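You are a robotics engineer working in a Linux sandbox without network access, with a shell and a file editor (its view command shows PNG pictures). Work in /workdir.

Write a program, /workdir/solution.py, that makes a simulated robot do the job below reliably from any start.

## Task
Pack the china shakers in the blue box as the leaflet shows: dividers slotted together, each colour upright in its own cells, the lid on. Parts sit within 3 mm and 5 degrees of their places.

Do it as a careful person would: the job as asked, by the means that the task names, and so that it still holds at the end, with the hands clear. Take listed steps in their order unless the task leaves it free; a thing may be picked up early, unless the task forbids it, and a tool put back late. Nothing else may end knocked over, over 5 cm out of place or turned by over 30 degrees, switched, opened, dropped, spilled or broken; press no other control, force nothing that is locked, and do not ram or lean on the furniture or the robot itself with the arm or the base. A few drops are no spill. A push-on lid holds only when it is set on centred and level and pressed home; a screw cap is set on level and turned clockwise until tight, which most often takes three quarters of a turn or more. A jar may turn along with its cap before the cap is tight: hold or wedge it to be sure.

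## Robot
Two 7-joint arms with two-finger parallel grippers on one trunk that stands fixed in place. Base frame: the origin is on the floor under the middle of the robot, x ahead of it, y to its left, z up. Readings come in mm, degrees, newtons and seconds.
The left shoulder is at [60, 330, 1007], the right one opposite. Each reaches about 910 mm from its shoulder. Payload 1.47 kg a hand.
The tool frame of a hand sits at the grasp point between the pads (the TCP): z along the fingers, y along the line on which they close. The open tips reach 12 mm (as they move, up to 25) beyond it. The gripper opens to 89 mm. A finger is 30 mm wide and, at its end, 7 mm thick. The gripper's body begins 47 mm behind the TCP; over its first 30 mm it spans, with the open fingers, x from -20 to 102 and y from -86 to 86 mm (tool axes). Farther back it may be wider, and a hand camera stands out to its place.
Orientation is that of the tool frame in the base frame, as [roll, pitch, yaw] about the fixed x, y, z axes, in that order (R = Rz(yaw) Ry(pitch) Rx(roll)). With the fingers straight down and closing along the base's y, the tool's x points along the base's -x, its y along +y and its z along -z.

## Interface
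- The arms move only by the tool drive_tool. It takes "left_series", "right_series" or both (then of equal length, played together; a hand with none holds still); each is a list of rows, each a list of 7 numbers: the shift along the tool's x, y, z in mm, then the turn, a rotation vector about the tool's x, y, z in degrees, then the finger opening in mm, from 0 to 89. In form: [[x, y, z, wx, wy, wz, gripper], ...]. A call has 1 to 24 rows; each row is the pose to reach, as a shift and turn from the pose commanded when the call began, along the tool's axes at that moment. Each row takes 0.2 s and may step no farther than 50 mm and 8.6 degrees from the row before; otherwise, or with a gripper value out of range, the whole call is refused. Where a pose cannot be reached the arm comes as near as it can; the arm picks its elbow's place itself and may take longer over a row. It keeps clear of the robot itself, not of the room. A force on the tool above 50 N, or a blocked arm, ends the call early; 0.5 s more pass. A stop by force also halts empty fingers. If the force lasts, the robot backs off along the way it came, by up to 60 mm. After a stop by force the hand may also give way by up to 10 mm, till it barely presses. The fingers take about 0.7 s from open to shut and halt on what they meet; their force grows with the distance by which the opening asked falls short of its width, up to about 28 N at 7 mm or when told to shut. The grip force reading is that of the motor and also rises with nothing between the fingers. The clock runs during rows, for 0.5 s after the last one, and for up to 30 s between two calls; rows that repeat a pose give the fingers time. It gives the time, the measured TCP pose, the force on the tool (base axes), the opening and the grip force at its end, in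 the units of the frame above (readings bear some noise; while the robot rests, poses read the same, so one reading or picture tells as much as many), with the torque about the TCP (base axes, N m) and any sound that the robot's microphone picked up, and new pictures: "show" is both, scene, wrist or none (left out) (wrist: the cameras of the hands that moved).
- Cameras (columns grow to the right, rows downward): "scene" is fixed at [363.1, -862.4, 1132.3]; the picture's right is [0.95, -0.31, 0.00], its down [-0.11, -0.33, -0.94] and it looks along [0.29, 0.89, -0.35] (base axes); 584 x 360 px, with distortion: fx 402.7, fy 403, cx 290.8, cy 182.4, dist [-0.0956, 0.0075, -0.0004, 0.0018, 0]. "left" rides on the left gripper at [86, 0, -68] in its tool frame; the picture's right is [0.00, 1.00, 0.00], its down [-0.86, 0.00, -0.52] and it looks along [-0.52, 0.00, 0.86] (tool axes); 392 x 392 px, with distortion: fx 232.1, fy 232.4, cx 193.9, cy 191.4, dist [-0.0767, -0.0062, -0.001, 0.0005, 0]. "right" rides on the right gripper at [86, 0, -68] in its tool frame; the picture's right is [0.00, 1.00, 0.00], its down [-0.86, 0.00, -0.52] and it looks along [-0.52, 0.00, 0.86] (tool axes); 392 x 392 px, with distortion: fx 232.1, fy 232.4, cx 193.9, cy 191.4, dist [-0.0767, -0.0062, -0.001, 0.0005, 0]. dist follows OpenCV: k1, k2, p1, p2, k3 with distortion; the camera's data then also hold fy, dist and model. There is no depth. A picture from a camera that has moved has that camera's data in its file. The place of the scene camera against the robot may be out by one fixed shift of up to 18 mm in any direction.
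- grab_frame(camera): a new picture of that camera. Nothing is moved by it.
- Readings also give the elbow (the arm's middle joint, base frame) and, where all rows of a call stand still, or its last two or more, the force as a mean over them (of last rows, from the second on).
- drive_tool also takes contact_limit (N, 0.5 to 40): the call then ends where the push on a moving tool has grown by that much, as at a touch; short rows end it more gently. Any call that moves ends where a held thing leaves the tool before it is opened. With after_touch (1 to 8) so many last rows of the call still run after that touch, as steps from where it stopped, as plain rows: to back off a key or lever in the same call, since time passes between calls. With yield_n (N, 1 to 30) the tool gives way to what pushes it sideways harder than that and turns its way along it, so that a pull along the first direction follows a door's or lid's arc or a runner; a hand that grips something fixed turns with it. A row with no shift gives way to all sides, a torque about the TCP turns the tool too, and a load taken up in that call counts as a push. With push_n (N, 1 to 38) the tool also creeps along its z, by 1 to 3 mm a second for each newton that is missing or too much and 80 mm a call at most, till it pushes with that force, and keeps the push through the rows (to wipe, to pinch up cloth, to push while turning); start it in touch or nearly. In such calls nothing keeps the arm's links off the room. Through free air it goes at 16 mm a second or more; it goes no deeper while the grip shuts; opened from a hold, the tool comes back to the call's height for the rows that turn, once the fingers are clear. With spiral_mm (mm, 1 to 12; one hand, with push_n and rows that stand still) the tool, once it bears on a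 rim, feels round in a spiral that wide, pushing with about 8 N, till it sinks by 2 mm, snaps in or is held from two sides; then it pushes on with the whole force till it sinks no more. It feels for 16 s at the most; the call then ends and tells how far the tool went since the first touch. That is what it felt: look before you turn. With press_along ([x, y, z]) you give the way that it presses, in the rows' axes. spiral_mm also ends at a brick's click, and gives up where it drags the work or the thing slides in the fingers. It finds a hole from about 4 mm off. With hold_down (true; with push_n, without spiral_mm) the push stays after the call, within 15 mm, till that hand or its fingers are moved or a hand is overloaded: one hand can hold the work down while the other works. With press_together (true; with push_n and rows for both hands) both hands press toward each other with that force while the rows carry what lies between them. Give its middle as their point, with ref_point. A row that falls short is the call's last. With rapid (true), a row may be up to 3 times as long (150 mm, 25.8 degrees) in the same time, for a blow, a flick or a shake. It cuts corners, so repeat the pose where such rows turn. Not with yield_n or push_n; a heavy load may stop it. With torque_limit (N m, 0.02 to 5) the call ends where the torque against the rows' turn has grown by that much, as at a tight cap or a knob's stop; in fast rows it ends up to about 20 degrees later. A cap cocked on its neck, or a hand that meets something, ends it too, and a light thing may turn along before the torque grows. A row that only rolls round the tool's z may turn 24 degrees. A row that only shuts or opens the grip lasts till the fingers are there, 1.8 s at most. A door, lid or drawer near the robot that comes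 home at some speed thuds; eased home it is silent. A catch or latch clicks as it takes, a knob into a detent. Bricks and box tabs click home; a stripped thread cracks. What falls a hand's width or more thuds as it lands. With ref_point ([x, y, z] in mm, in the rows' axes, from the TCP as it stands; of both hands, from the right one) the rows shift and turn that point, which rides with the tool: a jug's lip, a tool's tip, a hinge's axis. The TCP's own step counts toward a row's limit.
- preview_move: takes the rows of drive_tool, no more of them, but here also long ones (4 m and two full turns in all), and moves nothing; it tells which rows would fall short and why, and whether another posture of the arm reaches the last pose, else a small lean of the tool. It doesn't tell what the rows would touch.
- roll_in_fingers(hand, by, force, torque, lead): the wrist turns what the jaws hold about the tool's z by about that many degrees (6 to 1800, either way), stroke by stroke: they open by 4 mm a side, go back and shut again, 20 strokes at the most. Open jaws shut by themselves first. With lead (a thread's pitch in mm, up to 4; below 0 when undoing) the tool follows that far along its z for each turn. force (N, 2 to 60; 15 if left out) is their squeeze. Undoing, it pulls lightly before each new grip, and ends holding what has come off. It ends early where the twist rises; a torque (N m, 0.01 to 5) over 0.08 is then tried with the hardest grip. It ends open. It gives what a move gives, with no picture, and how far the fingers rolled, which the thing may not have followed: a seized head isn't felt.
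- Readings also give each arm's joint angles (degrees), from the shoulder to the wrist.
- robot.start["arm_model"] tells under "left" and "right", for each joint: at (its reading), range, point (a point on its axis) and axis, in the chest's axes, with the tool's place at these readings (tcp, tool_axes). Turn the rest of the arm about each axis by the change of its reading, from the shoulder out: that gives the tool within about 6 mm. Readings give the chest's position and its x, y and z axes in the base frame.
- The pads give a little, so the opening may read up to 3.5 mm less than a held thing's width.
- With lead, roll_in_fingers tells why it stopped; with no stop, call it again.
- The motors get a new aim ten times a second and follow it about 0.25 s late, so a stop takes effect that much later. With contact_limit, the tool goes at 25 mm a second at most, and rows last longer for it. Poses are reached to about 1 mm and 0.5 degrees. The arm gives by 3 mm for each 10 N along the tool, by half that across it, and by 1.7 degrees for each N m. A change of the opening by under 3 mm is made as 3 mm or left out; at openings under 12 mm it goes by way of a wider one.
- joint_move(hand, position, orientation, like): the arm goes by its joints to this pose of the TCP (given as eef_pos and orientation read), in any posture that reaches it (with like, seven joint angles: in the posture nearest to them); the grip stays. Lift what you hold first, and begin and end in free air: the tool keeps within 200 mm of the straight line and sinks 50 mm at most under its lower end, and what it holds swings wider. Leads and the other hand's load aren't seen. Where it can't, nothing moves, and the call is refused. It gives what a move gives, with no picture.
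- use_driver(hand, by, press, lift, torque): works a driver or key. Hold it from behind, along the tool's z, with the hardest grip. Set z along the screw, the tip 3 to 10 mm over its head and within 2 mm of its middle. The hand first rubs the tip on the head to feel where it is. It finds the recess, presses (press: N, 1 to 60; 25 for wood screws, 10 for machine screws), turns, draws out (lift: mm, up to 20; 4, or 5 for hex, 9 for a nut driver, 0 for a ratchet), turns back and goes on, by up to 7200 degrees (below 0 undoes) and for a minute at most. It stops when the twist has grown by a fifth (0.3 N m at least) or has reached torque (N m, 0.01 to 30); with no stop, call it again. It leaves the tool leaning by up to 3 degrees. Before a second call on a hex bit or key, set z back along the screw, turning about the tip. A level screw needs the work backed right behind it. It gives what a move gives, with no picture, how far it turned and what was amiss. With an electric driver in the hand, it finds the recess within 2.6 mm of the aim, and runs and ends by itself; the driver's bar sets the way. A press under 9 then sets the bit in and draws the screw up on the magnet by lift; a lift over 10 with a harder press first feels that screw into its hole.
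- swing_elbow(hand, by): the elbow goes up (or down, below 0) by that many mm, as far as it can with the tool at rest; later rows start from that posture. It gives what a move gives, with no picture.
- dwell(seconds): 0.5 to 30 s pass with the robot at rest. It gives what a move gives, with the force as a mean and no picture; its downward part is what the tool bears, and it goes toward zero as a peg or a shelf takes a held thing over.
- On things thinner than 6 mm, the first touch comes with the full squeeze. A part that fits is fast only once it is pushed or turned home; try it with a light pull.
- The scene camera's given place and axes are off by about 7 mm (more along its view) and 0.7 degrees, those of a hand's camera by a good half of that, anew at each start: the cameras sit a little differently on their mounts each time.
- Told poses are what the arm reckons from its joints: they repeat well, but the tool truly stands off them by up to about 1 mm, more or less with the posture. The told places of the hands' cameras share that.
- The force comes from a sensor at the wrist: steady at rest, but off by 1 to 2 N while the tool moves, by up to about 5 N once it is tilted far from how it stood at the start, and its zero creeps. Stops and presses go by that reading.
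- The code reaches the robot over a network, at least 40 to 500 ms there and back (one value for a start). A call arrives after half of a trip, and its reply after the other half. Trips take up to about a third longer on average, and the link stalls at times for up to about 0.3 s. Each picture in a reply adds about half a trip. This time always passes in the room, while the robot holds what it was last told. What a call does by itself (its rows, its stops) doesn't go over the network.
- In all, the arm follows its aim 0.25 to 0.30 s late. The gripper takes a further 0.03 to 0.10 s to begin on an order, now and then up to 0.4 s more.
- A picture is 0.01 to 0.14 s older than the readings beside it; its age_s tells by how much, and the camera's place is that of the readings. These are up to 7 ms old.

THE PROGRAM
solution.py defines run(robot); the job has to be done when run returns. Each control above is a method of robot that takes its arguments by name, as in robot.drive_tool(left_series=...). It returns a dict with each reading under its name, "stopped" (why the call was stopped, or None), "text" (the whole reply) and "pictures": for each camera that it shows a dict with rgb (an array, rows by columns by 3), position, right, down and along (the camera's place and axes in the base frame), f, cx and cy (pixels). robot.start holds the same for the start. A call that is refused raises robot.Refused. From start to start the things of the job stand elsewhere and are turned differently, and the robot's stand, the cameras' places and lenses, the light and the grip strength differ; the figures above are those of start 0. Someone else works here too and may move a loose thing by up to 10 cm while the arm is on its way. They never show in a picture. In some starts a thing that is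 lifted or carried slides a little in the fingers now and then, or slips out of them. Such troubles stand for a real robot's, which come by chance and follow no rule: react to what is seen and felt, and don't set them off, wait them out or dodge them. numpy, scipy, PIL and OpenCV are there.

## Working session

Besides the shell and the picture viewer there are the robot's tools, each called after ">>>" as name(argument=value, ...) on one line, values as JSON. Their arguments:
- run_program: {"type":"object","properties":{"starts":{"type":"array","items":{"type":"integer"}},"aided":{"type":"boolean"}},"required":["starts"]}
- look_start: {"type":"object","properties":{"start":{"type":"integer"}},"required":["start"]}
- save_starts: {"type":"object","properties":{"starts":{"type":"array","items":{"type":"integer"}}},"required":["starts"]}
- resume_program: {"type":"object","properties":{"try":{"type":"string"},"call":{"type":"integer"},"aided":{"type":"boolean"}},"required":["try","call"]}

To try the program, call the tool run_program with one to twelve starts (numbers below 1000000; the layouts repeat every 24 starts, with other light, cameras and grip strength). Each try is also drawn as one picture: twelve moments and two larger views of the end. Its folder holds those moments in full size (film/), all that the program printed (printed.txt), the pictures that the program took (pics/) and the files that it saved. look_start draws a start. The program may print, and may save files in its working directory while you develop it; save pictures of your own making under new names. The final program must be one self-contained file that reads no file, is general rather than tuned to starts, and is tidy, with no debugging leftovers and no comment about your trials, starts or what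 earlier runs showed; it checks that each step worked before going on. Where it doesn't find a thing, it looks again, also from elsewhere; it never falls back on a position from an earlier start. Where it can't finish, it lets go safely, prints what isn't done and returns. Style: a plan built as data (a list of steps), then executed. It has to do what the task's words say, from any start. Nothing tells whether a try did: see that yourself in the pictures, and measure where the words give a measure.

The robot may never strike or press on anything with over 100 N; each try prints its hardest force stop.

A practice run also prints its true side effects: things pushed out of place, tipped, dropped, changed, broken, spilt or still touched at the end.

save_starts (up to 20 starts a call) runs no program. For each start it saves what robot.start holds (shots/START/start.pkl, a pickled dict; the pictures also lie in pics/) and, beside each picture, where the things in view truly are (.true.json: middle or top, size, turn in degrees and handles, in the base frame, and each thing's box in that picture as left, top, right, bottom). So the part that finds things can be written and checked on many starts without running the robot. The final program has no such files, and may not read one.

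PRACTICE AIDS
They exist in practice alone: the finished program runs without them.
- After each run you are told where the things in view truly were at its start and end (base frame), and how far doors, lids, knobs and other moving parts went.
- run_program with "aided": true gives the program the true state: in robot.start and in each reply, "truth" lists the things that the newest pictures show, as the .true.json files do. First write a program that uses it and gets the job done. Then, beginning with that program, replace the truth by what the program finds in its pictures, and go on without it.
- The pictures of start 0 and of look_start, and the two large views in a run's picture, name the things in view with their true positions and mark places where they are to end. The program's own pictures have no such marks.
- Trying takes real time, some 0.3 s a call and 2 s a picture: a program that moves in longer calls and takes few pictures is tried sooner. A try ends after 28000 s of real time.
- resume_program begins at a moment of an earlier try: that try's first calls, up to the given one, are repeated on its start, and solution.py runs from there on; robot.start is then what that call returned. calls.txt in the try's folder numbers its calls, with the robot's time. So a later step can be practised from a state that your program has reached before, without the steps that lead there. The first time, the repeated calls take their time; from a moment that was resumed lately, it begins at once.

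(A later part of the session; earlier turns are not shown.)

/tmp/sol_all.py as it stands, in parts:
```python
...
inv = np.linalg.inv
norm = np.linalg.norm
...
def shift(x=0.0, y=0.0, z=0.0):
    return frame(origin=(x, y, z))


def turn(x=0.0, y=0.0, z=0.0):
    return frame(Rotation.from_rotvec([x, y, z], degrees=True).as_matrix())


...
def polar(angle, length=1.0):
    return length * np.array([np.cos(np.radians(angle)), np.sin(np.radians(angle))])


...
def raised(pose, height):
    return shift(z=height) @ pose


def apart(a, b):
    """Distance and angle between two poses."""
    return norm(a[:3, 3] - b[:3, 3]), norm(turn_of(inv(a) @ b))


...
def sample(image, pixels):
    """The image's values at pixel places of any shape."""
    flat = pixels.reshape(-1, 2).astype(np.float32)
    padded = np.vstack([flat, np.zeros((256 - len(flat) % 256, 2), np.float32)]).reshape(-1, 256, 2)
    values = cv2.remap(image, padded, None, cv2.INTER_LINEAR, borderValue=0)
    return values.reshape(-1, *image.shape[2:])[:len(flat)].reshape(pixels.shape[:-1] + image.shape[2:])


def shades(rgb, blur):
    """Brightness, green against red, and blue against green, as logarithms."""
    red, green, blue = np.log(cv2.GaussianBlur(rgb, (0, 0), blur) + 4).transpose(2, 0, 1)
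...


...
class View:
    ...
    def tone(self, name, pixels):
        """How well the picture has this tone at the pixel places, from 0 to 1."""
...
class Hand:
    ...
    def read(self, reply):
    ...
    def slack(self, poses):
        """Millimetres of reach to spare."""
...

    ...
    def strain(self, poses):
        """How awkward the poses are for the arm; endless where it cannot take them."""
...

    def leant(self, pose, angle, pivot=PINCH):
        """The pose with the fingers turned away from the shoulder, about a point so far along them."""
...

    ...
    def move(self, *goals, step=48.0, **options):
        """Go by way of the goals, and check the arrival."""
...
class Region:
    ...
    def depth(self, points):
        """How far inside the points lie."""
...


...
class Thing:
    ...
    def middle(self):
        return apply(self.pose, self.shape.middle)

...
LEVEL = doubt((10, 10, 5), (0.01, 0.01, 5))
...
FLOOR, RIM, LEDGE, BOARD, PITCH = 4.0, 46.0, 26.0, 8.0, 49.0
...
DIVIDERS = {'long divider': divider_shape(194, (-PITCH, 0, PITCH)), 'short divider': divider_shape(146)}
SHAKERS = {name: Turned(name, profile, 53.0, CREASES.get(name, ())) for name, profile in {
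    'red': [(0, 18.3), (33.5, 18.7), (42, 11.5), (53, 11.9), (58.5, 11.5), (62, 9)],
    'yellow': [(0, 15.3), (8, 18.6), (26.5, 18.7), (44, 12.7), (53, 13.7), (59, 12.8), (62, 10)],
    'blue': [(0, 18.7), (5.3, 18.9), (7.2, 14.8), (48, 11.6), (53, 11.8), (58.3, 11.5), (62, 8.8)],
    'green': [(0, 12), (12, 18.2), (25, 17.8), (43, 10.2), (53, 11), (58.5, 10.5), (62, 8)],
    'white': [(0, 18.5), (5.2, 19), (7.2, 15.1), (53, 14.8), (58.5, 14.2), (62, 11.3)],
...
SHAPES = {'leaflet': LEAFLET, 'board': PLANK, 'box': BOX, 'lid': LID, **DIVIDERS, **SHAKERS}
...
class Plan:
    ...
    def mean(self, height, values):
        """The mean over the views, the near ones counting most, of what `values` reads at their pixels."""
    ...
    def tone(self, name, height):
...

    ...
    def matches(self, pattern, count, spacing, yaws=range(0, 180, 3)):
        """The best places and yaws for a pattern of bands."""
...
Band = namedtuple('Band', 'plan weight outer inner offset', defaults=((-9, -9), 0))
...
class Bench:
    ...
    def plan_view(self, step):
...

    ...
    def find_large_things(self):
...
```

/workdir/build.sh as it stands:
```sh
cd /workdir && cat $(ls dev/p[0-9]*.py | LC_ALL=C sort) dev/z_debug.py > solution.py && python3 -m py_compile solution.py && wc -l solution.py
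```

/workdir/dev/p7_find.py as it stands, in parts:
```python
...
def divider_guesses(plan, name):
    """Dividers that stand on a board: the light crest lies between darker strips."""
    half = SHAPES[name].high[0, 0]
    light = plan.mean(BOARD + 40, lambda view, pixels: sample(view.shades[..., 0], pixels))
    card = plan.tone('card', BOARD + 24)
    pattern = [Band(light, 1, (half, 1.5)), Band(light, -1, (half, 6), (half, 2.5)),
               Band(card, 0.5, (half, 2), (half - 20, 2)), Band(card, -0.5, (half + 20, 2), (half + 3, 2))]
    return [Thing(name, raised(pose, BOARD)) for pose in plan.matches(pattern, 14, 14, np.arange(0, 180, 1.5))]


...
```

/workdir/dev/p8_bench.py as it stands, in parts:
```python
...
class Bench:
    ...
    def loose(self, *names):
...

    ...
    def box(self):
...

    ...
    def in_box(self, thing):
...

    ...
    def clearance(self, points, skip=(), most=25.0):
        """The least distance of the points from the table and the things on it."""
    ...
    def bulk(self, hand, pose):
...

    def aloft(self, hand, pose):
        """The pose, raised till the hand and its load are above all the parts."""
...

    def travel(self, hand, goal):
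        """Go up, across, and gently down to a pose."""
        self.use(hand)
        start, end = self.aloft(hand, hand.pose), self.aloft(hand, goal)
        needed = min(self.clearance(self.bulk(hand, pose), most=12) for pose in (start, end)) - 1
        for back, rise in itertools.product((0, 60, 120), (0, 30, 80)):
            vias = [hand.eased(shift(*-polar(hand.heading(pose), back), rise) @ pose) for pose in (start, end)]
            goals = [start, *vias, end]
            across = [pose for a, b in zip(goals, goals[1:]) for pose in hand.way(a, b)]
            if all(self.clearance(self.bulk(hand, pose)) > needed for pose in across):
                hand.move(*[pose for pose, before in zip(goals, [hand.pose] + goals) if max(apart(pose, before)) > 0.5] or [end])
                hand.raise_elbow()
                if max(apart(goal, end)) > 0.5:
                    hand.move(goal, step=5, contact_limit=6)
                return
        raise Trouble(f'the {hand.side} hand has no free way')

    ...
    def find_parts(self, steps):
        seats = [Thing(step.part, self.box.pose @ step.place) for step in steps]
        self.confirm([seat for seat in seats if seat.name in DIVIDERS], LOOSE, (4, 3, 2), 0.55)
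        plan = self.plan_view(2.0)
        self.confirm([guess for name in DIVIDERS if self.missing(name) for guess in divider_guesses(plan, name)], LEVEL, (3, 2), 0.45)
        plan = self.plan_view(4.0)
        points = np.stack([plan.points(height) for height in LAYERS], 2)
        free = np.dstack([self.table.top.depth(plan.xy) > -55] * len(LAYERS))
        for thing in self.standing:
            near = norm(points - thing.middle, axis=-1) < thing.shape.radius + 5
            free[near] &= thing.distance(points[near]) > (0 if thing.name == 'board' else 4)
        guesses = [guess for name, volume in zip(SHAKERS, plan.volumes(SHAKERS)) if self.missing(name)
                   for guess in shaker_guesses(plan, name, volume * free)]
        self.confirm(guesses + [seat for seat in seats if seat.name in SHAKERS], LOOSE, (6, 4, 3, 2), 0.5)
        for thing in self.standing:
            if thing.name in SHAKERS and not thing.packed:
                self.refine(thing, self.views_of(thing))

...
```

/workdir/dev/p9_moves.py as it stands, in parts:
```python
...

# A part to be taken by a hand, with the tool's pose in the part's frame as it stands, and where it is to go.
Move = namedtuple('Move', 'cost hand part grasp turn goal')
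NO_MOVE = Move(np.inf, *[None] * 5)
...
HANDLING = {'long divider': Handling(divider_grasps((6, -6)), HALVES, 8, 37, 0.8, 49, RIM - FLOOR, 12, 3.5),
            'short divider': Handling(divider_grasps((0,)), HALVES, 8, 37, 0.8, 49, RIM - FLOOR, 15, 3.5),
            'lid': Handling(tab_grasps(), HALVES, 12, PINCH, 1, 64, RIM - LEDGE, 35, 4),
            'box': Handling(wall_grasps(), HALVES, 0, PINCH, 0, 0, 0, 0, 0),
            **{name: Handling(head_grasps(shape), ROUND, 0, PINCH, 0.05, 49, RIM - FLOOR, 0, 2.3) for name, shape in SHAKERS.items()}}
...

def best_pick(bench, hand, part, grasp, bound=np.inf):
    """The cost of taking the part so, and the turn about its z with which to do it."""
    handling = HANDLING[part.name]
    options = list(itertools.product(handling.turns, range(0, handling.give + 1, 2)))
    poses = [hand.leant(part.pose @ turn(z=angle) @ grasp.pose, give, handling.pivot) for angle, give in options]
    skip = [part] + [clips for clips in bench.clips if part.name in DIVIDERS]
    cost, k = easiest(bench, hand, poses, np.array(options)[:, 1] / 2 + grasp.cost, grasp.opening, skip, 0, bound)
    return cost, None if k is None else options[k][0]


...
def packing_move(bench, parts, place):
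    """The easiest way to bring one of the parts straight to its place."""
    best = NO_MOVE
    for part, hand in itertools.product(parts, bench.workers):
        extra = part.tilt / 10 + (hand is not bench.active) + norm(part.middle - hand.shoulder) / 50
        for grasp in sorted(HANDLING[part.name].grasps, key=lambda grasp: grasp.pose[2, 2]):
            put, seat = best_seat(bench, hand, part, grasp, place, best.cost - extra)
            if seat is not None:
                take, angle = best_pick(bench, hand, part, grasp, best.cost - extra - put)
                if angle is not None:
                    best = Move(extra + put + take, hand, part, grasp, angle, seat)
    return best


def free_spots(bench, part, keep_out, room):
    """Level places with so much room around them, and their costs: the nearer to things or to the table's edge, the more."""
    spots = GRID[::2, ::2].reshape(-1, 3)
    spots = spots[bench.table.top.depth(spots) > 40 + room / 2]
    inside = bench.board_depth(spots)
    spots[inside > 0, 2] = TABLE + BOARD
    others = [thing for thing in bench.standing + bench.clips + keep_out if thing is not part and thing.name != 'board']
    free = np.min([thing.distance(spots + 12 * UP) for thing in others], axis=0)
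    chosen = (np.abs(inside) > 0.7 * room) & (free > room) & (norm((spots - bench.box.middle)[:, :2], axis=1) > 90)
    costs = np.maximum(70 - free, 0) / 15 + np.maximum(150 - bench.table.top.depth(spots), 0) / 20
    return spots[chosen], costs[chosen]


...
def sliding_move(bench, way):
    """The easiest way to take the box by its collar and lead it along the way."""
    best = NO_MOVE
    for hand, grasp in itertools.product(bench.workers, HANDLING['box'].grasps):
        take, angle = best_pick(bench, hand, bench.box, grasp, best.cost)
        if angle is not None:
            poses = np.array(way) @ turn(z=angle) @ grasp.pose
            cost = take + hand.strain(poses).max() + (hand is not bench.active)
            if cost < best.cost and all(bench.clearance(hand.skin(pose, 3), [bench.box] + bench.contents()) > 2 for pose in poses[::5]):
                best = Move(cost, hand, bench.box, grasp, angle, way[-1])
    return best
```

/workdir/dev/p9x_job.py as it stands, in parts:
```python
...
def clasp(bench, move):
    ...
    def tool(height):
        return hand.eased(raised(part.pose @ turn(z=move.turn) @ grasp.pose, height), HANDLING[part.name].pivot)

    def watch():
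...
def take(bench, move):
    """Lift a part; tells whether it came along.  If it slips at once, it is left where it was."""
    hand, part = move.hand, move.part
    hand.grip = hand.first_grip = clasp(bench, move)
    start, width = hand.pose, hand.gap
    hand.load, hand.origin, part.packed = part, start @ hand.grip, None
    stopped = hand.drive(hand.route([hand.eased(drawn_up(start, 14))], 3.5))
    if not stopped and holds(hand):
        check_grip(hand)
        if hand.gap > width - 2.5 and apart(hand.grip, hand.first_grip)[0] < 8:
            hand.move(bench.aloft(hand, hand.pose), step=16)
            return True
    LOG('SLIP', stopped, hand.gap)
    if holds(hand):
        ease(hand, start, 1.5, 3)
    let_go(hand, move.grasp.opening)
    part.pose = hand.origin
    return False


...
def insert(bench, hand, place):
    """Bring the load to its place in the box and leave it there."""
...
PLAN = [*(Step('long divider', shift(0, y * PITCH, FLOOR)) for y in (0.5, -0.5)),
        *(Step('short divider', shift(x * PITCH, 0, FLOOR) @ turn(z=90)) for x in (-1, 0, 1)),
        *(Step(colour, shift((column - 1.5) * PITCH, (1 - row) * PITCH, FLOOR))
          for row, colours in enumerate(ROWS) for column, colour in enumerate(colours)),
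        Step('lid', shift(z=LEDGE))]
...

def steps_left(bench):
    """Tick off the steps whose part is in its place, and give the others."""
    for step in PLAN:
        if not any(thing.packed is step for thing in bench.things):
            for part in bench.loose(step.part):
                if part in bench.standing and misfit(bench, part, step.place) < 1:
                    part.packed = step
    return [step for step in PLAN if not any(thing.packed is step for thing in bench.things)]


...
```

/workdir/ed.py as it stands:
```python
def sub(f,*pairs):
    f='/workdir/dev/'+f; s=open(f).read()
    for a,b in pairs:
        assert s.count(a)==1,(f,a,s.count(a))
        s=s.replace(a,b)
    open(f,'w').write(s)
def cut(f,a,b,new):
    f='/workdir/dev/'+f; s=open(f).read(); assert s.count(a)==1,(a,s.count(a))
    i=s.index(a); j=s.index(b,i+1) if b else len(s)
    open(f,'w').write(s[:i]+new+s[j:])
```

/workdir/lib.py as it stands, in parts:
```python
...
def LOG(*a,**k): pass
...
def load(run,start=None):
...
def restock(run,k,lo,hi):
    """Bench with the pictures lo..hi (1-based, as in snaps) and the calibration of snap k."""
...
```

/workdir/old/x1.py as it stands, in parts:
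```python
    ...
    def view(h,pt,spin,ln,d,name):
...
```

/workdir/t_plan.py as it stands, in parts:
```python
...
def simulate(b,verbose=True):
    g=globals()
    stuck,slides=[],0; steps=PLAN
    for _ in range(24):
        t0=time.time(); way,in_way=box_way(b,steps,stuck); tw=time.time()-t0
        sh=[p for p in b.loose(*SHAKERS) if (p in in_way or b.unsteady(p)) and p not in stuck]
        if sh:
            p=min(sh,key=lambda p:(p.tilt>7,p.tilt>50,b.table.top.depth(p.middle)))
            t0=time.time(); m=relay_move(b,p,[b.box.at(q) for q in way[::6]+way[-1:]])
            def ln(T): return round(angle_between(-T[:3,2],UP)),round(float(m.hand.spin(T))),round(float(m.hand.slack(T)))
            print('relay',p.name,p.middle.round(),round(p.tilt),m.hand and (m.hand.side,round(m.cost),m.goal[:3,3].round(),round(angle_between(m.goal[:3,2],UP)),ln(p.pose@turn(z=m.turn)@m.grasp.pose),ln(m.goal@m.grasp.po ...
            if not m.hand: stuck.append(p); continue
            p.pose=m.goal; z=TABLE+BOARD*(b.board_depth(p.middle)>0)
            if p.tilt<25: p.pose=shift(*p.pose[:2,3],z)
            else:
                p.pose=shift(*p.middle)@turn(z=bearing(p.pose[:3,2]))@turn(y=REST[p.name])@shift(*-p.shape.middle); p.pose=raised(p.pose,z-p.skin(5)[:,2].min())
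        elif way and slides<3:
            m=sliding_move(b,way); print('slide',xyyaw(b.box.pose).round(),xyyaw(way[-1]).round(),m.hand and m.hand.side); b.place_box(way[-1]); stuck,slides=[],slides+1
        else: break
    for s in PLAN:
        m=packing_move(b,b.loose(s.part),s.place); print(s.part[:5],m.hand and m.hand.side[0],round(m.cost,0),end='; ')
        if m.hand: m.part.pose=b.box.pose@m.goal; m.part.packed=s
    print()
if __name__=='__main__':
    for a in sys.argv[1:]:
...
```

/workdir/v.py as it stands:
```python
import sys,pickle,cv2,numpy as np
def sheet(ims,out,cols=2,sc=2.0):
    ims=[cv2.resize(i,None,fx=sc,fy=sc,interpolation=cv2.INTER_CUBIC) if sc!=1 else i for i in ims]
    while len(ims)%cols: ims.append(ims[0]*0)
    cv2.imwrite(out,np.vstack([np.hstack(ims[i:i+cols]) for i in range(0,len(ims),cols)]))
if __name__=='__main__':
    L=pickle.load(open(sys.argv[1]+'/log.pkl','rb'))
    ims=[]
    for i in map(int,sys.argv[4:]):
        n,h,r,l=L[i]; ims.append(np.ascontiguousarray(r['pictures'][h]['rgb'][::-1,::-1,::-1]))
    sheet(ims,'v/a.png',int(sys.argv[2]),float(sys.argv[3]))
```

```bash
cd /workdir; export OMP_NUM_THREADS=1; cat > t.py <<'P'
from lib import *
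for run,k,n in (('020_start60',69,13),('018_start60',24,14),('018_start60',40,13)):
    S=pickle.load(open(f'/workdir/runs/{run}/snaps.pkl','rb'))
    b=restock(run,k,S[k]['pic']+1,S[k]['pic']+n)
    b.find_large_things(); plan=b.plan_view(2.0)
    light = plan.mean(BOARD + 40, lambda view, pixels: sample(view.shades[..., 0], pixels)); card = plan.tone('card', BOARD + 24)
    for name in DIVIDERS:
        half = SHAPES[name].high[0, 0]
        for cw in (0.5,0.25):
            pattern = [Band(light, 1, (half, 1.5)), Band(light, -1, (half, 6), (half, 2.5)),Band(card, cw, (half, 2), (half - 20, 2)), Band(card, -cw, (half + 20, 2), (half + 3, 2))]
            print(name[:5],cw,' '.join(f'{p[0,3]:.0f},{p[1,3]:.0f}' for p in plan.matches(pattern, 16, 6, np.arange(0, 180, 1.5))))
P
python3 t.py
```

```text
long  0.5 798,-166 614,422 610,468 612,454 582,452 584,420 778,-166 554,416 764,-168 526,408 526,428 526,416 608,496 550,460 530,378 530,356
long  0.25 614,422 610,470 612,452 798,-166 584,422 582,452 608,496 554,416 764,-168 524,122 526,94 550,458 674,118 528,210 618,210 776,-168
short 0.5 612,444 582,442 552,440 798,-142 798,-188 764,-146 744,-166 780,-142 744,-184 744,-114 728,-178 764,-174 778,-166 524,136 644,-150 644,-142
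short 0.25 612,446 582,444 552,440 798,-142 798,-186 764,-146 524,136 526,80 598,210 604,10 674,140 676,86 744,-166 556,400 780,-142 502,14
long  0.5 614,422 610,470 798,-168 580,468 584,420 526,442 528,474 528,424 528,412 764,-168 474,-432 554,414 526,490 510,466 776,-166 536,-232
long  0.25 614,422 610,470 612,452 580,468 584,420 582,454 798,-168 618,376 608,494 704,170 702,178 554,414 700,188 764,-168 708,152 698,196
short 0.5 612,446 582,444 552,440 616,402 596,444 798,-144 764,-148 798,-188 586,406 462,368 452,348 472,-346 504,-456 472,-322 744,-168 478,-446
short 0.25 612,446 582,444 616,406 552,440 586,408 698,196 700,188 708,152 702,178 704,170 710,144 706,162 798,-144 696,206 712,134 652,58
long  0.5 796,-166 614,422 580,460 610,468 584,420 612,450 526,454 526,462 526,442 528,418 528,428 778,-166 764,-168 554,414 510,416 526,234
long  0.25 614,422 610,468 798,-166 612,448 584,420 582,450 580,466 616,398 586,396 618,376 704,170 764,-168 558,136 706,162 556,144 700,188
short 0.5 612,444 582,442 552,440 798,-142 764,-146 798,-190 744,-166 780,-142 764,-174 456,498 730,-178 608,252 778,-168 596,442 742,-116 618,254
short 0.25 612,444 582,442 614,428 616,402 552,440 798,-142 764,-146 798,-186 608,252 618,254 564,110 708,152 710,144 700,188 698,196 600,250
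```

```bash
cd /workdir; export OMP_NUM_THREADS=1; cat > /tmp/e.py <<'P'
import sys; sys.path.insert(0,'/workdir')
from ed import *
sub('p7_find.py',("plan.matches(pattern, 14, 14,","plan.matches(pattern, 24, 6,"))
sub('p8_bench.py',("divider_guesses(plan, name)], LEVEL, (3, 2), 0.45)","divider_guesses(plan, name)], LEVEL, (3, 2), 0.5)"),
("""                hand.move(*[pose for pose, before in zip(goals, [hand.pose] + goals) if max(apart(pose, before)) > 0.5] or [end])
""","""                goals = [pose for pose, before in zip(goals, [hand.pose] + goals) if max(apart(pose, before)) > 0.5]
                hand.move(*goals or [end], step=24 if hand.load else 48)
"""),
("""    def travel(self, hand, goal):""","""    def exposure(self, point):
        \"\"\"How near the table's edge a point is: china that fell there might roll off.\"\"\"
        return np.maximum(200 - self.table.top.depth(point), 0)

    def inland(self, hand):
        \"\"\"The pose farthest from the table's edge to which the load can be carried without lifting it higher.\"\"\"
        start = hand.pose
        best, least_slack = (self.exposure(start[:3, 3]) - 15, start), min(hand.slack(start), 10)
        for heading in range(0, 360, 15):
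            for length in range(10, 200, 10):
                pose = shift(*polar(heading, length)) @ start
                if hand.strain(pose) == np.inf or hand.slack(pose) < least_slack or self.clearance(self.bulk(hand, pose), most=8) < 5:
                    break
                best = min(best, (self.exposure(pose[:3, 3]) + length / 8, pose), key=lambda option: option[0])
        return best[1]

    def travel(self, hand, goal):"""))
sub('p9_moves.py',
("""# A part to be taken by a hand, with the tool's pose in the part's frame as it stands, and where it is to go.
Move = namedtuple('Move', 'cost hand part grasp turn goal')""","""# A part to be taken by a hand, the way to come at it, and where it is to go.
Move = namedtuple('Move', 'cost hand part grasp approach goal')
Approach = namedtuple('Approach', 'turn give')"""),
("""    \"\"\"The cost of taking the part so, and the turn about its z with which to do it.\"\"\"
    handling = HANDLING[part.name]
    options = list(itertools.product(handling.turns, range(0, handling.give + 1, 2)))
    poses = [hand.leant(part.pose @ turn(z=angle) @ grasp.pose, give, handling.pivot) for angle, give in options]
""","""    \"\"\"The cost of taking the part so, and the approach with which to do it.\"\"\"
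    handling = HANDLING[part.name]
    options = [Approach(angle, give) for angle in handling.turns for give in range(0, handling.give + 1, 2)]
    poses = [pick_pose(hand, part, grasp, approach) for approach in options]
"""),
("def best_pick(bench,","""def pick_pose(hand, part, grasp, approach):
    \"\"\"The tool's pose for a grasp, turned about the part's z and leant away from the shoulder.\"\"\"
    return hand.leant(part.pose @ turn(z=approach.turn) @ grasp.pose, approach.give, HANDLING[part.name].pivot)


def best_pick(bench,"""),
("np.array(options)[:, 1] / 2 + grasp.cost","np.array(options)[:, 1] + grasp.cost"),
("None if k is None else options[k][0]","None if k is None else options[k]"),
("""+ norm(part.middle - hand.shoulder) / 50
""","""+ norm(part.middle - hand.shoulder) / 50
        extra += bench.exposure(part.middle) / 5 * (part.name in SHAKERS)
"""),
("np.maximum(150 - bench.table.top.depth(spots), 0) / 20","bench.exposure(spots) / 15"),
("poses = np.array(way) @ turn(z=angle) @ grasp.pose","poses = np.array(way) @ turn(z=approach.turn) @ grasp.pose"),
)
import re
f='/workdir/dev/p9_moves.py'; s=open(f).read()
s=s.replace('take, angle','take, approach').replace('if angle is not None','if approach is not None').replace('grasp, angle, ','grasp, approach, ')
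open(f,'w').write(s)
sub('p9x_job.py',
("raised(part.pose @ turn(z=move.turn) @ grasp.pose, height)","raised(pick_pose(hand, part, grasp, move.approach), height)"),
("part.pose @ turn(z=move.turn) @ grasp.pose\n","part.pose @ turn(z=move.approach.turn) @ grasp.pose\n"),
("""            hand.move(bench.aloft(hand, hand.pose), step=16)
""","""            low = bench.inland(hand) if part.name in SHAKERS else hand.pose
            LOG('inland', hand.pose[:2, 3], low[:2, 3])
            hand.move(low, bench.aloft(hand, low), step=14)
"""),
("""    return [step for step in PLAN if not any(thing.packed is step for thing in bench.things)]
""","""    steps = [step for step in PLAN if not any(thing.packed is step for thing in bench.things)]
    if steps and steps[0].part in SHAKERS:
        steps.sort(key=lambda step: urgency(bench, step))
    return steps
"""),
("""def steps_left(bench):""","""def urgency(bench, step):
    \"\"\"The shakers may go in any order: first those far from the table's edge, which clears a low way for the others.\"\"\"
    ranks = [-1 if bench.in_box(part) else bench.exposure(part.middle) for part in bench.loose(step.part)]
    return step.part not in SHAKERS, min(ranks, default=np.inf)


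def steps_left(bench):"""))
P
python3 /tmp/e.py; sed -i 's/p.pose@turn(z=m.turn)@m.grasp.pose/pick_pose(m.hand,p,m.grasp,m.approach)/' t_plan.py; grep -n "angle" dev/p9_moves.py | cut -c1-140
python3 - <<'P'
s=open('/workdir/t_plan.py').read()
a=s.index('    for s in PLAN:'); b=s.index("if __name__")
s=s[:a]+'''    while steps_left(b):
        s=steps_left(b)[0]; m=packing_move(b,b.loose(s.part),s.place); print(s.part[:5],m.hand and m.hand.side[0],round(m.cost,0),end=' ')
        if not m.hand: break
        if s.part in SHAKERS:
            h=m.hand; h.told=shift(*-h.offset)@raised(pick_pose(h,m.part,m.grasp,m.approach),14); h.gap=m.grasp.width; h.order=0; h.load=m.part; h.grip=inv(h.pose)@raised(m.part.pose,14)
            t0=time.time(); q=b.inland(h); print(m.part.middle[:2].round(),int(b.exposure(h.pose[:3,3])),'>',int(b.exposure(q[:3,3])),end=' '); h.load=None
        m.part.pose=b.box.pose@m.goal; m.part.packed=s; print(end='; ')
    print()
'''+s[b:]
open('/workdir/t_plan.py','w').write(s)
P
(python3 t_plan.py 020_start60 020_start27 020_start26 > /tmp/a.txt 2>&1 &  python3 t_plan.py 020_start62 020_start24 > /tmp/b.txt 2>&1; wait); cat /tmp/a.txt /tmp/b.txt | sed 's/array//g'
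```

```text
99:    options = [Approach(angle, give) for angle in handling.turns for give in range(0, handling.give + 1, 2)]
113:    seats = [place @ turn(z=angle) for angle in handling.turns]
188:        goals = np.array([lying.pose @ turn(z=angle) for angle in HALVES])
215:    return [(hand, grasp.pose, min(hand.strain(hand.leant(part.pose @ turn(z=angle) @ grasp.pose, give)) for angle, give in options))
230:            ways = [strain + hand.strain(raised(poses @ place @ turn(z=angle) @ grasp, handling.depth + 3))
231:                    for hand, grasp, strain in takers(bench, part) if strain < np.inf for angle in handling.turns]
== 020_start60
relay blue [ 529. -208.  775.] 15 ('right', 7, ([680., -80., 748.]), 0, (9, -15, 273), (6, -7, 18)) 1.9 0.8
relay green [557.  38. 757.] 104 None 2.0 3.7
relay black [ 715. -384.  761.] 93 ('right', 24, ([ 593., -345.,  760.]), 94, (2, -84, 61), (1, -27, 165)) 1.4 10.5
relay black [ 620. -360.  757.] 96 ('right', 32, ([816.,  98., 742.]), 9, (31, -27, 28), (56, 1, 13)) 1.4 1.7
relay blue [641.   9. 755.] 97 ('left', 27, ([675., 560., 751.]), 9, (32, 125, 117), (56, -21, 214)) 1.1 1.9
relay white [768.  22. 757.] 95 ('right', 31, ([ 593., -355.,  759.]), 95, (21, 63, 12), (15, 31, 214)) 1.2 12.7
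relay white [ 620. -340.  757.] 94 ('right', 31, ([619., -75., 751.]), 9, (34, 31, 20), (51, -101, 32)) 1.3 1.7
slide [631. 155. 740. -77.] [679.  91. 740. -89.] left
relay green [557.  38. 757.] 104 ('left', 30, ([670., 260., 764.]), 104, (15, -52, 186), (1, 7, 123)) 1.2 21.4
relay green [640. 260. 756.] 102 ('left', 24, ([680., 255., 742.]), 9, (52, 7, 277), (41, -82, 46)) 0.6 1.7
slide [679.  91. 740. -89.] [615.  91. 740. -89.] left
long  r 20.0 ; long  r 28.0 ; short l 13.0 ; short l 13.0 ; short l 24.0 ; red r 29.0 [ 861. -148.] 0 > 0 ; yello r 17.0 [ 706. -226.] 0 > 0 ; blue l 18.0 [675. 560.] 4 > 4 ; blue r 17.0 [680. -80.] 1 > 1 ; green l 16.0 [680. 255.] 0 > 0 ; green r 27.0 [ 868. -242.] 0 > 0 ; black r 17.0 [ 707. -136.] 0 > 0 ; black l 25.0 [816.  98.] 0 > 0 ; white r 23.0 [ 643. -202.] 38 > 0 ; yello r 23.0 [ 643. -136.] 37 > 0 ; white r 28.0 [619. -75.] 61 > 0 ; red r 39.0 [568. -97.] 115 > 0 ; lid l 16.0 ; 
== 020_start27
relay blue [715. -72. 775.] 15 ('right', 6, ([680., -60., 740.]), 0, (5, 49, 13), (12, 6, 92)) 0.4 0.6
relay black [ 582. -431.  758.] 94 ('right', 25, ([ 593., -435.,  760.]), 94, (1, -85, 186), (1, 40, 158)) 0.4 10.4
relay black [ 620. -420.  757.] 96 ('right', 29, ([658., 296., 750.]), 9, (36, 39, 17), (51, 14, 12)) 0.4 1.7
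long  r 18.0 ; long  r 19.0 ; short l 12.0 ; short l 13.0 ; short l 14.0 ; red r 27.0 [ 874. -304.] 0 > 0 ; yello r 17.0 [ 683. -257.] 1 > 1 ; black r 16.0 [ 688. -191.] 0 > 0 ; blue l 19.0 [680. -60.] 2 > 2 ; green r 17.0 [ 678. -322.] 7 > 7 ; black l 21.0 [658. 296.] 28 > 0 ; yello r 27.0 [ 624. -186.] 57 > 0 ; green r 29.0 [611. -97.] 69 > 0 ; white r 32.0 [ 595. -294.] 89 > 0 ; white r 38.0 [ 560. -181.] 119 > 0 ; red l 44.0 [ 545. -108.] 135 > 32 ; blue r 43.0 [ 537. -236.] 146 > 0 ; lid l 17.0 ; 
== 020_start26
relay red [510. 252. 779.] 0 ('left', 2, ([640., 440., 740.]), 0, (0, -5, 257), (0, 4, 125)) 0.4 0.4
relay blue [595. 365. 775.] 17 ('left', 2, ([600., 380., 740.]), 0, (11, -48, 215), (6, -5, 144)) 0.3 0.5
long  l 17.0 ; long  l 18.0 ; short l 9.0 ; short l 10.0 ; short l 11.0 ; red l 15.0 [640. 440.] 0 > 0 ; yello l 17.0 [747. 261.] 0 > 0 ; yello l 22.0 [823. 399.] 0 > 0 ; blue l 14.0 [600. 380.] 0 > 0 ; green l 20.0 [800. 182.] 0 > 0 ; red l 28.0 [738. 151.] 52 > 0 ; white l 27.0 [691. 197.] 52 > 0 ; black l 26.0 [641. 245.] 54 > 0 ; green l 25.0 [596. 289.] 55 > 0 ; black l 40.0 [693. 105.] 116 > 0 ; blue l 39.0 [646. 151.] 117 > 0 ; white l 39.0 [598. 197.] 118 > 0 ; lid l 11.0 ; 
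== 020_start62
relay black [ 584. -434.  759.] 97 ('right', 26, ([ 691., -320.,  770.]), 97, (2, 98, 182), (2, -1, 122)) 0.5 10.9
relay green [640. -18. 758.] 103 ('left', 30, ([770., 180., 764.]), 103, (3, -66, 45), (3, 12, 31)) 0.4 25.4
relay black [ 660. -320.  765.] 96 ('right', 24, ([ 641., -325.,  750.]), 9, (41, -1, 256), (46, -74, 56)) 0.4 2.4
relay blue [731. -41. 756.] 98 ('left', 23, ([681., -35., 743.]), 9, (48, -64, 10), (41, 105, 21)) 0.5 1.8
relay green [740. 180. 756.] 102 ('left', 25, ([737., 177., 742.]), 9, (52, 13, 171), (41, -121, 94)) 0.4 2.1
long  r 19.0 ; long  r 26.0 ; short l 12.0 ; short l 13.0 ; short l 13.0 ; red r 26.0 [ 849. -163.] 0 > 0 ; yello r 18.0 [ 709. -254.] 0 > 0 ; green l 17.0 [737. 177.] 0 > 0 ; green r 25.0 [ 852. -241.] 0 > 0 ; white r 17.0 [ 720. -331.] 0 > 0 ; black r 17.0 [ 709. -188.] 0 > 0 ; blue l 18.0 [681. -35.] 1 > 1 ; yello r 22.0 [ 653. -211.] 28 > 0 ; black r 24.0 [ 641. -325.] 41 > 0 ; white r 34.0 [ 581. -188.] 98 > 0 ; blue r 34.0 [ 581. -254.] 101 > 0 ; red r 40.0 [ 563. -105.] 120 > 0 ; lid l 17.0 ; 
== 020_start24
relay red [499. -79. 759.] 90 ('left', 20, ([680., 235., 743.]), 9, (40, 37, 224), (41, -80, 38)) 0.4 1.6
relay black [ 582. -439.  760.] 97 ('right', 27, ([ 593., -385.,  761.]), 97, (2, -91, 184), (2, -23, 150)) 0.5 14.2
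relay black [ 620. -400.  757.] 96 ('right', 31, ([ 595., -119.,  750.]), 9, (31, -23, 20), (56, -37, 270)) 0.5 1.5
slide [686.  63. 740. -94.] [654.  47. 740. -94.] left
long  r 20.0 ; long  r 27.0 ; short l 13.0 ; short l 13.0 ; short l 14.0 ; red l 16.0 [680. 235.] 0 > 0 ; yello r 18.0 [ 713. -253.] 0 > 0 ; yello r 29.0 [ 868. -200.] 0 > 0 ; blue r 19.0 [ 716. -121.] 0 > 0 ; green r 17.0 [ 727. -343.] 0 > 0 ; black r 17.0 [ 714. -187.] 0 > 0 ; green r 21.0 [ 653. -150.] 26 > 0 ; white r 23.0 [ 649. -252.] 36 > 0 ; red r 26.0 [ 647. -318.] 43 > 0 ; black r 32.0 [ 595. -119.] 84 > 0 ; blue r 34.0 [ 585. -250.] 100 > 0 ; white r 36.0 [ 574. -180.] 105 > 0 ; lid l 19.0 ; 
```

```bash
cd /workdir; sh build.sh; python3 -c "import solution"; cp -r dev /tmp/dev_021
```

```text
2188 solution.py
```

>>> run_program(starts=[28,29,30,31,32,34,61], aided=true)

```text
start 28: the program ran to its end; ended at 1207 s after 619 calls; force stops 0; side effects: none; picture: runs/021_start28/film.png
truly, at the start (base frame, mm): blue shaker box middle [637.0, 84.0, 763.0], turned -165.0 degrees; long divider middle [747.0, -195.0, 768.0], turned -84.0 degrees; long divider middle [780.0, -192.0, 768.0], turned -84.0 degrees; short divider middle [567.0, 389.0, 768.0], turned -91.0 degrees; short divider middle [597.0, 389.0, 768.0], turned -91.0 degrees; short divider middle [627.0, 388.0, 768.0], turned -91.0 degrees; red china shaker middle [846.0, -308.0, 771.0], turned -109.0 degrees; red china shaker middle [553.0, -114.0, 779.0], turned -84.0 degrees; yellow china shaker middle [694.0, -233.0, 779.0], turned -84.0 degrees; yellow china shaker middle [861.0, -231.0, 771.0], turned 39.0 degrees; blue china shaker middle [566.0, -246.0, 779.0], turned -84.0 degrees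; blue china shaker middle [689.0, -70.0, 779.0], turned -110.0 degrees; green china shaker middle [617.0, -108.0, 779.0], turned -84.0 degrees; green china shaker middle [700.0, -299.0, 779.0], turned -84.0 degrees; white china shaker middle [560.0, -180.0, 779.0], turned -84.0 degrees; white china shaker middle [630.0, -240.0, 779.0], turned -84.0 degrees
truly, at the end (base frame, mm): blue shaker box middle [639.0, 83.0, 763.0], turned -165.0 degrees; long divider middle [647.0, 59.0, 764.0], turned -165.0 degrees; long divider middle [634.0, 107.0, 764.0], turned -165.0 degrees; short divider middle [688.0, 96.0, 764.0], turned 105.0 degrees; short divider middle [640.0, 83.0, 764.0], turned 105.0 degrees; short divider middle [593.0, 70.0, 764.0], turned 105.0 degrees; red china shaker middle [723.0, 55.0, 775.0], turned -109.0 degrees; red china shaker middle [676.0, 42.0, 775.0], turned -93.0 degrees; yellow china shaker middle [628.0, 28.0, 775.0], turned -70.0 degrees; yellow china shaker middle [581.0, 17.0, 775.0], turned 39.0 degrees; blue china shaker middle [663.0, 89.0, 775.0], turned -85.0 degrees; blue china shaker middle [710.0, 101.0, 775.0], turned -50.0 degrees; green china shaker middle [569.0, 63.0, 775.0], turned -39.0 degrees; green china shaker middle [617.0, 75.0, 775.0], turned -70.0 degrees; white china shaker middle [651.0, 136.0, 775.0], turned -70.0 degrees; white china shaker middle [698.0, 149.0, 775.0], turned -69.0 degrees
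the red is not where it should be
The box is packed and closed.

start 29: the program ran to its end; ended at 1255 s after 642 calls; force stops 0; side effects: none; picture: runs/021_start29/film.png
truly, at the start (base frame, mm): blue shaker box middle [656.0, 80.0, 763.0], turned -30.0 degrees; long divider middle [757.0, -227.0, 768.0], turned -91.0 degrees; long divider middle [790.0, -228.0, 768.0], turned -91.0 degrees; short divider middle [560.0, 376.0, 768.0], turned -88.0 degrees; short divider middle [590.0, 376.0, 768.0], turned -88.0 degrees; short divider middle [620.0, 377.0, 768.0], turned -88.0 degrees; red china shaker middle [634.0, -323.0, 779.0], turned -91.0 degrees; red china shaker middle [575.0, -123.0, 779.0], turned -91.0 degrees; yellow china shaker middle [840.0, -272.0, 771.0], turned 83.0 degrees; yellow china shaker middle [637.0, -191.0, 779.0], turned -91.0 degrees; blue china shaker middle [571.0, -255.0, 779.0], turned -91.0 degrees; blue china shaker middle [703.0, -127.0, 779.0], turned -91.0 degrees; green china shaker middle [639.0, -125.0, 779.0], turned -91.0 degrees; green china shaker middle [716.0, -250.0, 779.0], turned 69.0 degrees; white china shaker middle [573.0, -189.0, 779.0], turned -91.0 degrees; white china shaker middle [718.0, -183.0, 779.0], turned -4.0 degrees
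truly, at the end (base frame, mm): blue shaker box middle [626.0, 47.0, 763.0], turned -30.0 degrees; long divider middle [639.0, 69.0, 764.0], turned 150.0 degrees; long divider middle [614.0, 25.0, 764.0], turned 150.0 degrees; short divider middle [583.0, 72.0, 764.0], turned -120.0 degrees; short divider middle [626.0, 47.0, 764.0], turned -120.0 degrees; short divider middle [669.0, 23.0, 764.0], turned -120.0 degrees; red china shaker middle [586.0, 126.0, 775.0], turned -32.0 degrees; red china shaker middle [630.0, 101.0, 775.0], turned -47.0 degrees; yellow china shaker middle [672.0, 78.0, 775.0], turned 67.0 degrees; yellow china shaker middle [713.0, 52.0, 775.0], turned -92.0 degrees; blue china shaker middle [604.0, 61.0, 775.0], turned -46.0 degrees; blue china shaker middle [562.0, 85.0, 775.0], turned -122.0 degrees; green china shaker middle [689.0, 9.0, 775.0], turned -92.0 degrees; green china shaker middle [648.0, 33.0, 775.0], turned 83.0 degrees; white china shaker middle [581.0, 16.0, 775.0], turned -106.0 degrees; white china shaker middle [537.0, 41.0, 775.0], turned 25.0 degrees
the right hand did not arrive (stopped in row 6 (right hand): the held thing left the tool; the commanded pose is now the measured one)
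The box is packed and closed.

start 30: the program ran to its end; ended at 1753 s after 782 calls; force stops 0; side effects: none; picture: runs/021_start30/film.png
truly, at the start (base frame, mm): blue shaker box middle [711.0, 89.0, 763.0], turned 81.0 degrees; long divider middle [765.0, -220.0, 768.0], turned -90.0 degrees; long divider middle [798.0, -220.0, 768.0], turned -90.0 degrees; short divider middle [567.0, 378.0, 768.0], turned -89.0 degrees; short divider middle [597.0, 378.0, 768.0], turned -89.0 degrees; short divider middle [627.0, 378.0, 768.0], turned -89.0 degrees; red china shaker middle [644.0, -319.0, 779.0], turned -90.0 degrees; red china shaker middle [580.0, -121.0, 779.0], turned -90.0 degrees; yellow china shaker middle [869.0, -259.0, 771.0], turned -111.0 degrees; yellow china shaker middle [638.0, -222.0, 779.0], turned 52.0 degrees; blue china shaker middle [534.0, -260.0, 775.0], turned 7.0 degrees; blue china shaker middle [708.0, -121.0, 779.0], turned -90.0 degrees; green china shaker middle [644.0, -121.0, 779.0], turned -90.0 degrees; green china shaker middle [708.0, -319.0, 779.0], turned -90.0 degrees; white china shaker middle [580.0, -187.0, 779.0], turned -90.0 degrees; white china shaker middle [728.0, -261.0, 779.0], turned -96.0 degrees
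truly, at the end (base frame, mm): blue shaker box middle [653.0, 37.0, 763.0], turned 82.0 degrees; long divider middle [678.0, 35.0, 764.0], turned -99.0 degrees; long divider middle [629.0, 42.0, 764.0], turned -99.0 degrees; short divider middle [661.0, 87.0, 764.0], turned 172.0 degrees; short divider middle [653.0, 38.0, 764.0], turned 172.0 degrees; short divider middle [645.0, -11.0, 764.0], turned 170.0 degrees; red china shaker middle [712.0, 103.0, 775.0], turned -59.0 degrees; red china shaker middle [706.0, 55.0, 775.0], turned -68.0 degrees; yellow china shaker middle [692.0, -44.0, 775.0], turned -45.0 degrees; yellow china shaker middle [697.0, 5.0, 775.0], turned 74.0 degrees; blue china shaker middle [657.0, 62.0, 775.0], turned -65.0 degrees; blue china shaker middle [664.0, 111.0, 775.0], turned -79.0 degrees; green china shaker middle [643.0, -36.0, 775.0], turned -114.0 degrees; green china shaker middle [650.0, 13.0, 775.0], turned -83.0 degrees; white china shaker middle [609.0, 69.0, 775.0], turned -25.0 degrees; white china shaker middle [616.0, 118.0, 775.0], turned -92.0 degrees
the blue is not where it should be
the left hand did not arrive (stopped in row 7 (left hand): the held thing left the tool; the commanded pose is now the measured one)
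the left hand did not arrive (stopped in row 6 (left hand): the held thing left the tool; the commanded pose is now the measured one)
The box is packed and closed.

start 31: the program ran to its end; ended at 1223 s after 616 calls; force stops 0; side effects: none; picture: runs/021_start31/film.png
truly, at the start (base frame, mm): blue shaker box middle [658.0, 72.0, 763.0], turned -41.0 degrees; long divider middle [765.0, -220.0, 768.0], turned -90.0 degrees; long divider middle [798.0, -220.0, 768.0], turned -90.0 degrees; short divider middle [542.0, 360.0, 768.0], turned -87.0 degrees; short divider middle [572.0, 361.0, 768.0], turned -87.0 degrees; short divider middle [602.0, 363.0, 768.0], turned -87.0 degrees; red china shaker middle [641.0, -280.0, 779.0], turned -61.0 degrees; red china shaker middle [641.0, -353.0, 779.0], turned 146.0 degrees; yellow china shaker middle [723.0, -283.0, 779.0], turned 71.0 degrees; yellow china shaker middle [644.0, -187.0, 779.0], turned -90.0 degrees; blue china shaker middle [580.0, -253.0, 779.0], turned -90.0 degrees; blue china shaker middle [708.0, -121.0, 779.0], turned -90.0 degrees; green china shaker middle [650.0, -130.0, 779.0], turned 154.0 degrees; green china shaker middle [874.0, -161.0, 771.0], turned 65.0 degrees; white china shaker middle [580.0, -187.0, 779.0], turned -90.0 degrees; white china shaker middle [873.0, -260.0, 771.0], turned 132.0 degrees
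truly, at the end (base frame, mm): blue shaker box middle [628.0, 58.0, 763.0], turned -41.0 degrees; long divider middle [644.0, 77.0, 764.0], turned 139.0 degrees; long divider middle [611.0, 40.0, 764.0], turned 139.0 degrees; short divider middle [590.0, 90.0, 764.0], turned -131.0 degrees; short divider middle [627.0, 58.0, 764.0], turned -131.0 degrees; short divider middle [665.0, 26.0, 764.0], turned -131.0 degrees; red china shaker middle [641.0, 110.0, 775.0], turned -13.0 degrees; red china shaker middle [604.0, 142.0, 775.0], turned -151.0 degrees; yellow china shaker middle [678.0, 77.0, 775.0], turned 136.0 degrees; yellow china shaker middle [716.0, 47.0, 775.0], turned -101.0 degrees; blue china shaker middle [609.0, 73.0, 775.0], turned -56.0 degrees; blue china shaker middle [571.0, 105.0, 775.0], turned -56.0 degrees; green china shaker middle [646.0, 43.0, 775.0], turned 173.0 degrees; green china shaker middle [684.0, 10.0, 775.0], turned 84.0 degrees; white china shaker middle [577.0, 37.0, 775.0], turned -10.0 degrees; white china shaker middle [540.0, 69.0, 775.0], turned -148.0 degrees
the lid is not where it should be
The box is packed and closed.

start 32: the program ran to its end; ended at 1280 s after 604 calls; force stops 0; side effects: none; picture: runs/021_start32/film.png
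truly, at the start (base frame, mm): blue shaker box middle [635.0, 94.0, 763.0], turned 122.0 degrees; long divider middle [748.0, -243.0, 768.0], turned -102.0 degrees; long divider middle [781.0, -250.0, 768.0], turned -102.0 degrees; short divider middle [553.0, 391.0, 768.0], turned -88.0 degrees; short divider middle [583.0, 392.0, 768.0], turned -88.0 degrees; short divider middle [613.0, 393.0, 768.0], turned -88.0 degrees; red china shaker middle [872.0, -252.0, 771.0], turned 9.0 degrees; red china shaker middle [539.0, -312.0, 779.0], turned 118.0 degrees; yellow china shaker middle [870.0, -320.0, 771.0], turned 14.0 degrees; yellow china shaker middle [636.0, -187.0, 779.0], turned -102.0 degrees; blue china shaker middle [549.0, -241.0, 779.0], turned -14.0 degrees; blue china shaker middle [712.0, -135.0, 779.0], turned -102.0 degrees; green china shaker middle [656.0, -93.0, 779.0], turned 141.0 degrees; green china shaker middle [621.0, -306.0, 779.0], turned -22.0 degrees; white china shaker middle [574.0, -174.0, 779.0], turned -102.0 degrees; white china shaker middle [623.0, -252.0, 779.0], turned -102.0 degrees
truly, at the end (base frame, mm): blue shaker box middle [607.0, 76.0, 763.0], turned 109.0 degrees; long divider middle [631.0, 84.0, 764.0], turned -71.0 degrees; long divider middle [583.0, 69.0, 764.0], turned -71.0 degrees; short divider middle [591.0, 123.0, 764.0], turned -164.0 degrees; short divider middle [607.0, 76.0, 764.0], turned -163.0 degrees; short divider middle [623.0, 30.0, 764.0], turned -163.0 degrees; red china shaker middle [630.0, 162.0, 775.0], turned 43.0 degrees; red china shaker middle [646.0, 115.0, 775.0], turned 123.0 degrees; yellow china shaker middle [678.0, 22.0, 775.0], turned 107.0 degrees; yellow china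 shaker middle [659.0, 68.0, 775.0], turned -98.0 degrees; blue china shaker middle [599.0, 99.0, 775.0], turned -9.0 degrees; blue china shaker middle [582.0, 146.0, 775.0], turned -83.0 degrees; green china shaker middle [615.0, 51.0, 775.0], turned 175.0 degrees; green china shaker middle [631.0, 7.0, 775.0], turned -4.0 degrees; white china shaker middle [553.0, 83.0, 775.0], turned -38.0 degrees; white china shaker middle [536.0, 130.0, 775.0], turned -67.0 degrees
The box is packed and closed.

start 34: the program ran to its end; ended at 1191 s after 590 calls; force stops 0; side effects: none; picture: runs/021_start34/film.png
truly, at the start (base frame, mm): blue shaker box middle [704.0, 62.0, 763.0], turned -65.0 degrees; long divider middle [765.0, -220.0, 768.0], turned -90.0 degrees; long divider middle [798.0, -220.0, 768.0], turned -90.0 degrees; short divider middle [564.0, 349.0, 768.0], turned -86.0 degrees; short divider middle [594.0, 351.0, 768.0], turned -86.0 degrees; short divider middle [624.0, 354.0, 768.0], turned -86.0 degrees; red china shaker middle [644.0, -319.0, 779.0], turned -90.0 degrees; red china shaker middle [532.0, -84.0, 775.0], turned -154.0 degrees; yellow china shaker middle [862.0, -194.0, 771.0], turned -44.0 degrees; yellow china shaker middle [870.0, -272.0, 771.0], turned -46.0 degrees; blue china shaker middle [580.0, -253.0, 779.0], turned -90.0 degrees; blue china shaker middle [708.0, -121.0, 779.0], turned -90.0 degrees; green china shaker middle [644.0, -147.0, 779.0], turned -59.0 degrees; green china shaker middle [708.0, -319.0, 779.0], turned -90.0 degrees; white china shaker middle [530.0, -194.0, 775.0], turned -119.0 degrees; white china shaker middle [650.0, -217.0, 779.0], turned 102.0 degrees
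truly, at the end (base frame, mm): blue shaker box middle [642.0, 46.0, 763.0], turned -76.0 degrees; long divider middle [667.0, 52.0, 764.0], turned -76.0 degrees; long divider middle [618.0, 41.0, 764.0], turned -76.0 degrees; short divider middle [630.0, 94.0, 764.0], turned 13.0 degrees; short divider middle [642.0, 46.0, 764.0], turned 13.0 degrees; short divider middle [654.0, -2.0, 764.0], turned 14.0 degrees; red china shaker middle [683.0, 82.0, 775.0], turned -77.0 degrees; red china shaker middle [670.0, 130.0, 775.0], turned -152.0 degrees; yellow china shaker middle [706.0, -14.0, 775.0], turned -90.0 degrees; yellow china shaker middle [695.0, 33.0, 775.0], turned -18.0 degrees; blue china shaker middle [636.0, 70.0, 775.0], turned -92.0 degrees; blue china shaker middle [624.0, 118.0, 775.0], turned -76.0 degrees; green china shaker middle [659.0, -25.0, 775.0], turned -61.0 degrees; green china shaker middle [648.0, 23.0, 775.0], turned -61.0 degrees; white china shaker middle [588.0, 58.0, 775.0], turned -150.0 degrees; white china shaker middle [576.0, 106.0, 775.0], turned 131.0 degrees
The box is packed and closed.

start 61: the program ran to its end; ended at 1234 s after 618 calls; force stops 0; side effects: none; picture: runs/021_start61/film.png
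truly, at the start (base frame, mm): blue shaker box middle [605.0, 97.0, 763.0], turned -98.0 degrees; long divider middle [752.0, -197.0, 768.0], turned -91.0 degrees; long divider middle [785.0, -197.0, 768.0], turned -91.0 degrees; short divider middle [553.0, 381.0, 768.0], turned -79.0 degrees; short divider middle [583.0, 387.0, 768.0], turned -79.0 degrees; short divider middle [612.0, 392.0, 768.0], turned -79.0 degrees; red china shaker middle [630.0, -295.0, 779.0], turned -91.0 degrees; red china shaker middle [819.0, -76.0, 771.0], turned 112.0 degrees; yellow china shaker middle [849.0, -258.0, 771.0], turned 122.0 degrees; yellow china shaker middle [631.0, -163.0, 779.0], turned -91.0 degrees; blue china shaker middle [566.0, -228.0, 779.0], turned -91.0 degrees; blue china shaker middle [696.0, -97.0, 779.0], turned -91.0 degrees; green china shaker middle [568.0, -97.0, 779.0], turned 66.0 degrees; green china shaker middle [694.0, -295.0, 779.0], turned -91.0 degrees; white china shaker middle [567.0, -162.0, 779.0], turned -91.0 degrees; white china shaker middle [671.0, -233.0, 779.0], turned 163.0 degrees
truly, at the end (base frame, mm): blue shaker box middle [607.0, 98.0, 763.0], turned -98.0 degrees; long divider middle [632.0, 95.0, 764.0], turned -98.0 degrees; long divider middle [582.0, 102.0, 764.0], turned -98.0 degrees; short divider middle [614.0, 147.0, 764.0], turned -8.0 degrees; short divider middle [607.0, 98.0, 764.0], turned -8.0 degrees; short divider middle [599.0, 50.0, 764.0], turned -8.0 degrees; red china shaker middle [659.0, 116.0, 775.0], turned -54.0 degrees; red china shaker middle [664.0, 165.0, 775.0], turned 164.0 degrees; yellow china shaker middle [652.0, 66.0, 775.0], turned -171.0 degrees; yellow china shaker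 middle [645.0, 18.0, 775.0], turned -53.0 degrees; blue china shaker middle [610.0, 123.0, 775.0], turned -113.0 degrees; blue china shaker middle [617.0, 170.0, 775.0], turned -53.0 degrees; green china shaker middle [597.0, 25.0, 775.0], turned 27.0 degrees; green china shaker middle [604.0, 73.0, 775.0], turned -68.0 degrees; white china shaker middle [561.0, 128.0, 775.0], turned -53.0 degrees; white china shaker middle [569.0, 177.0, 775.0], turned 156.0 degrees
The box is packed and closed.
```

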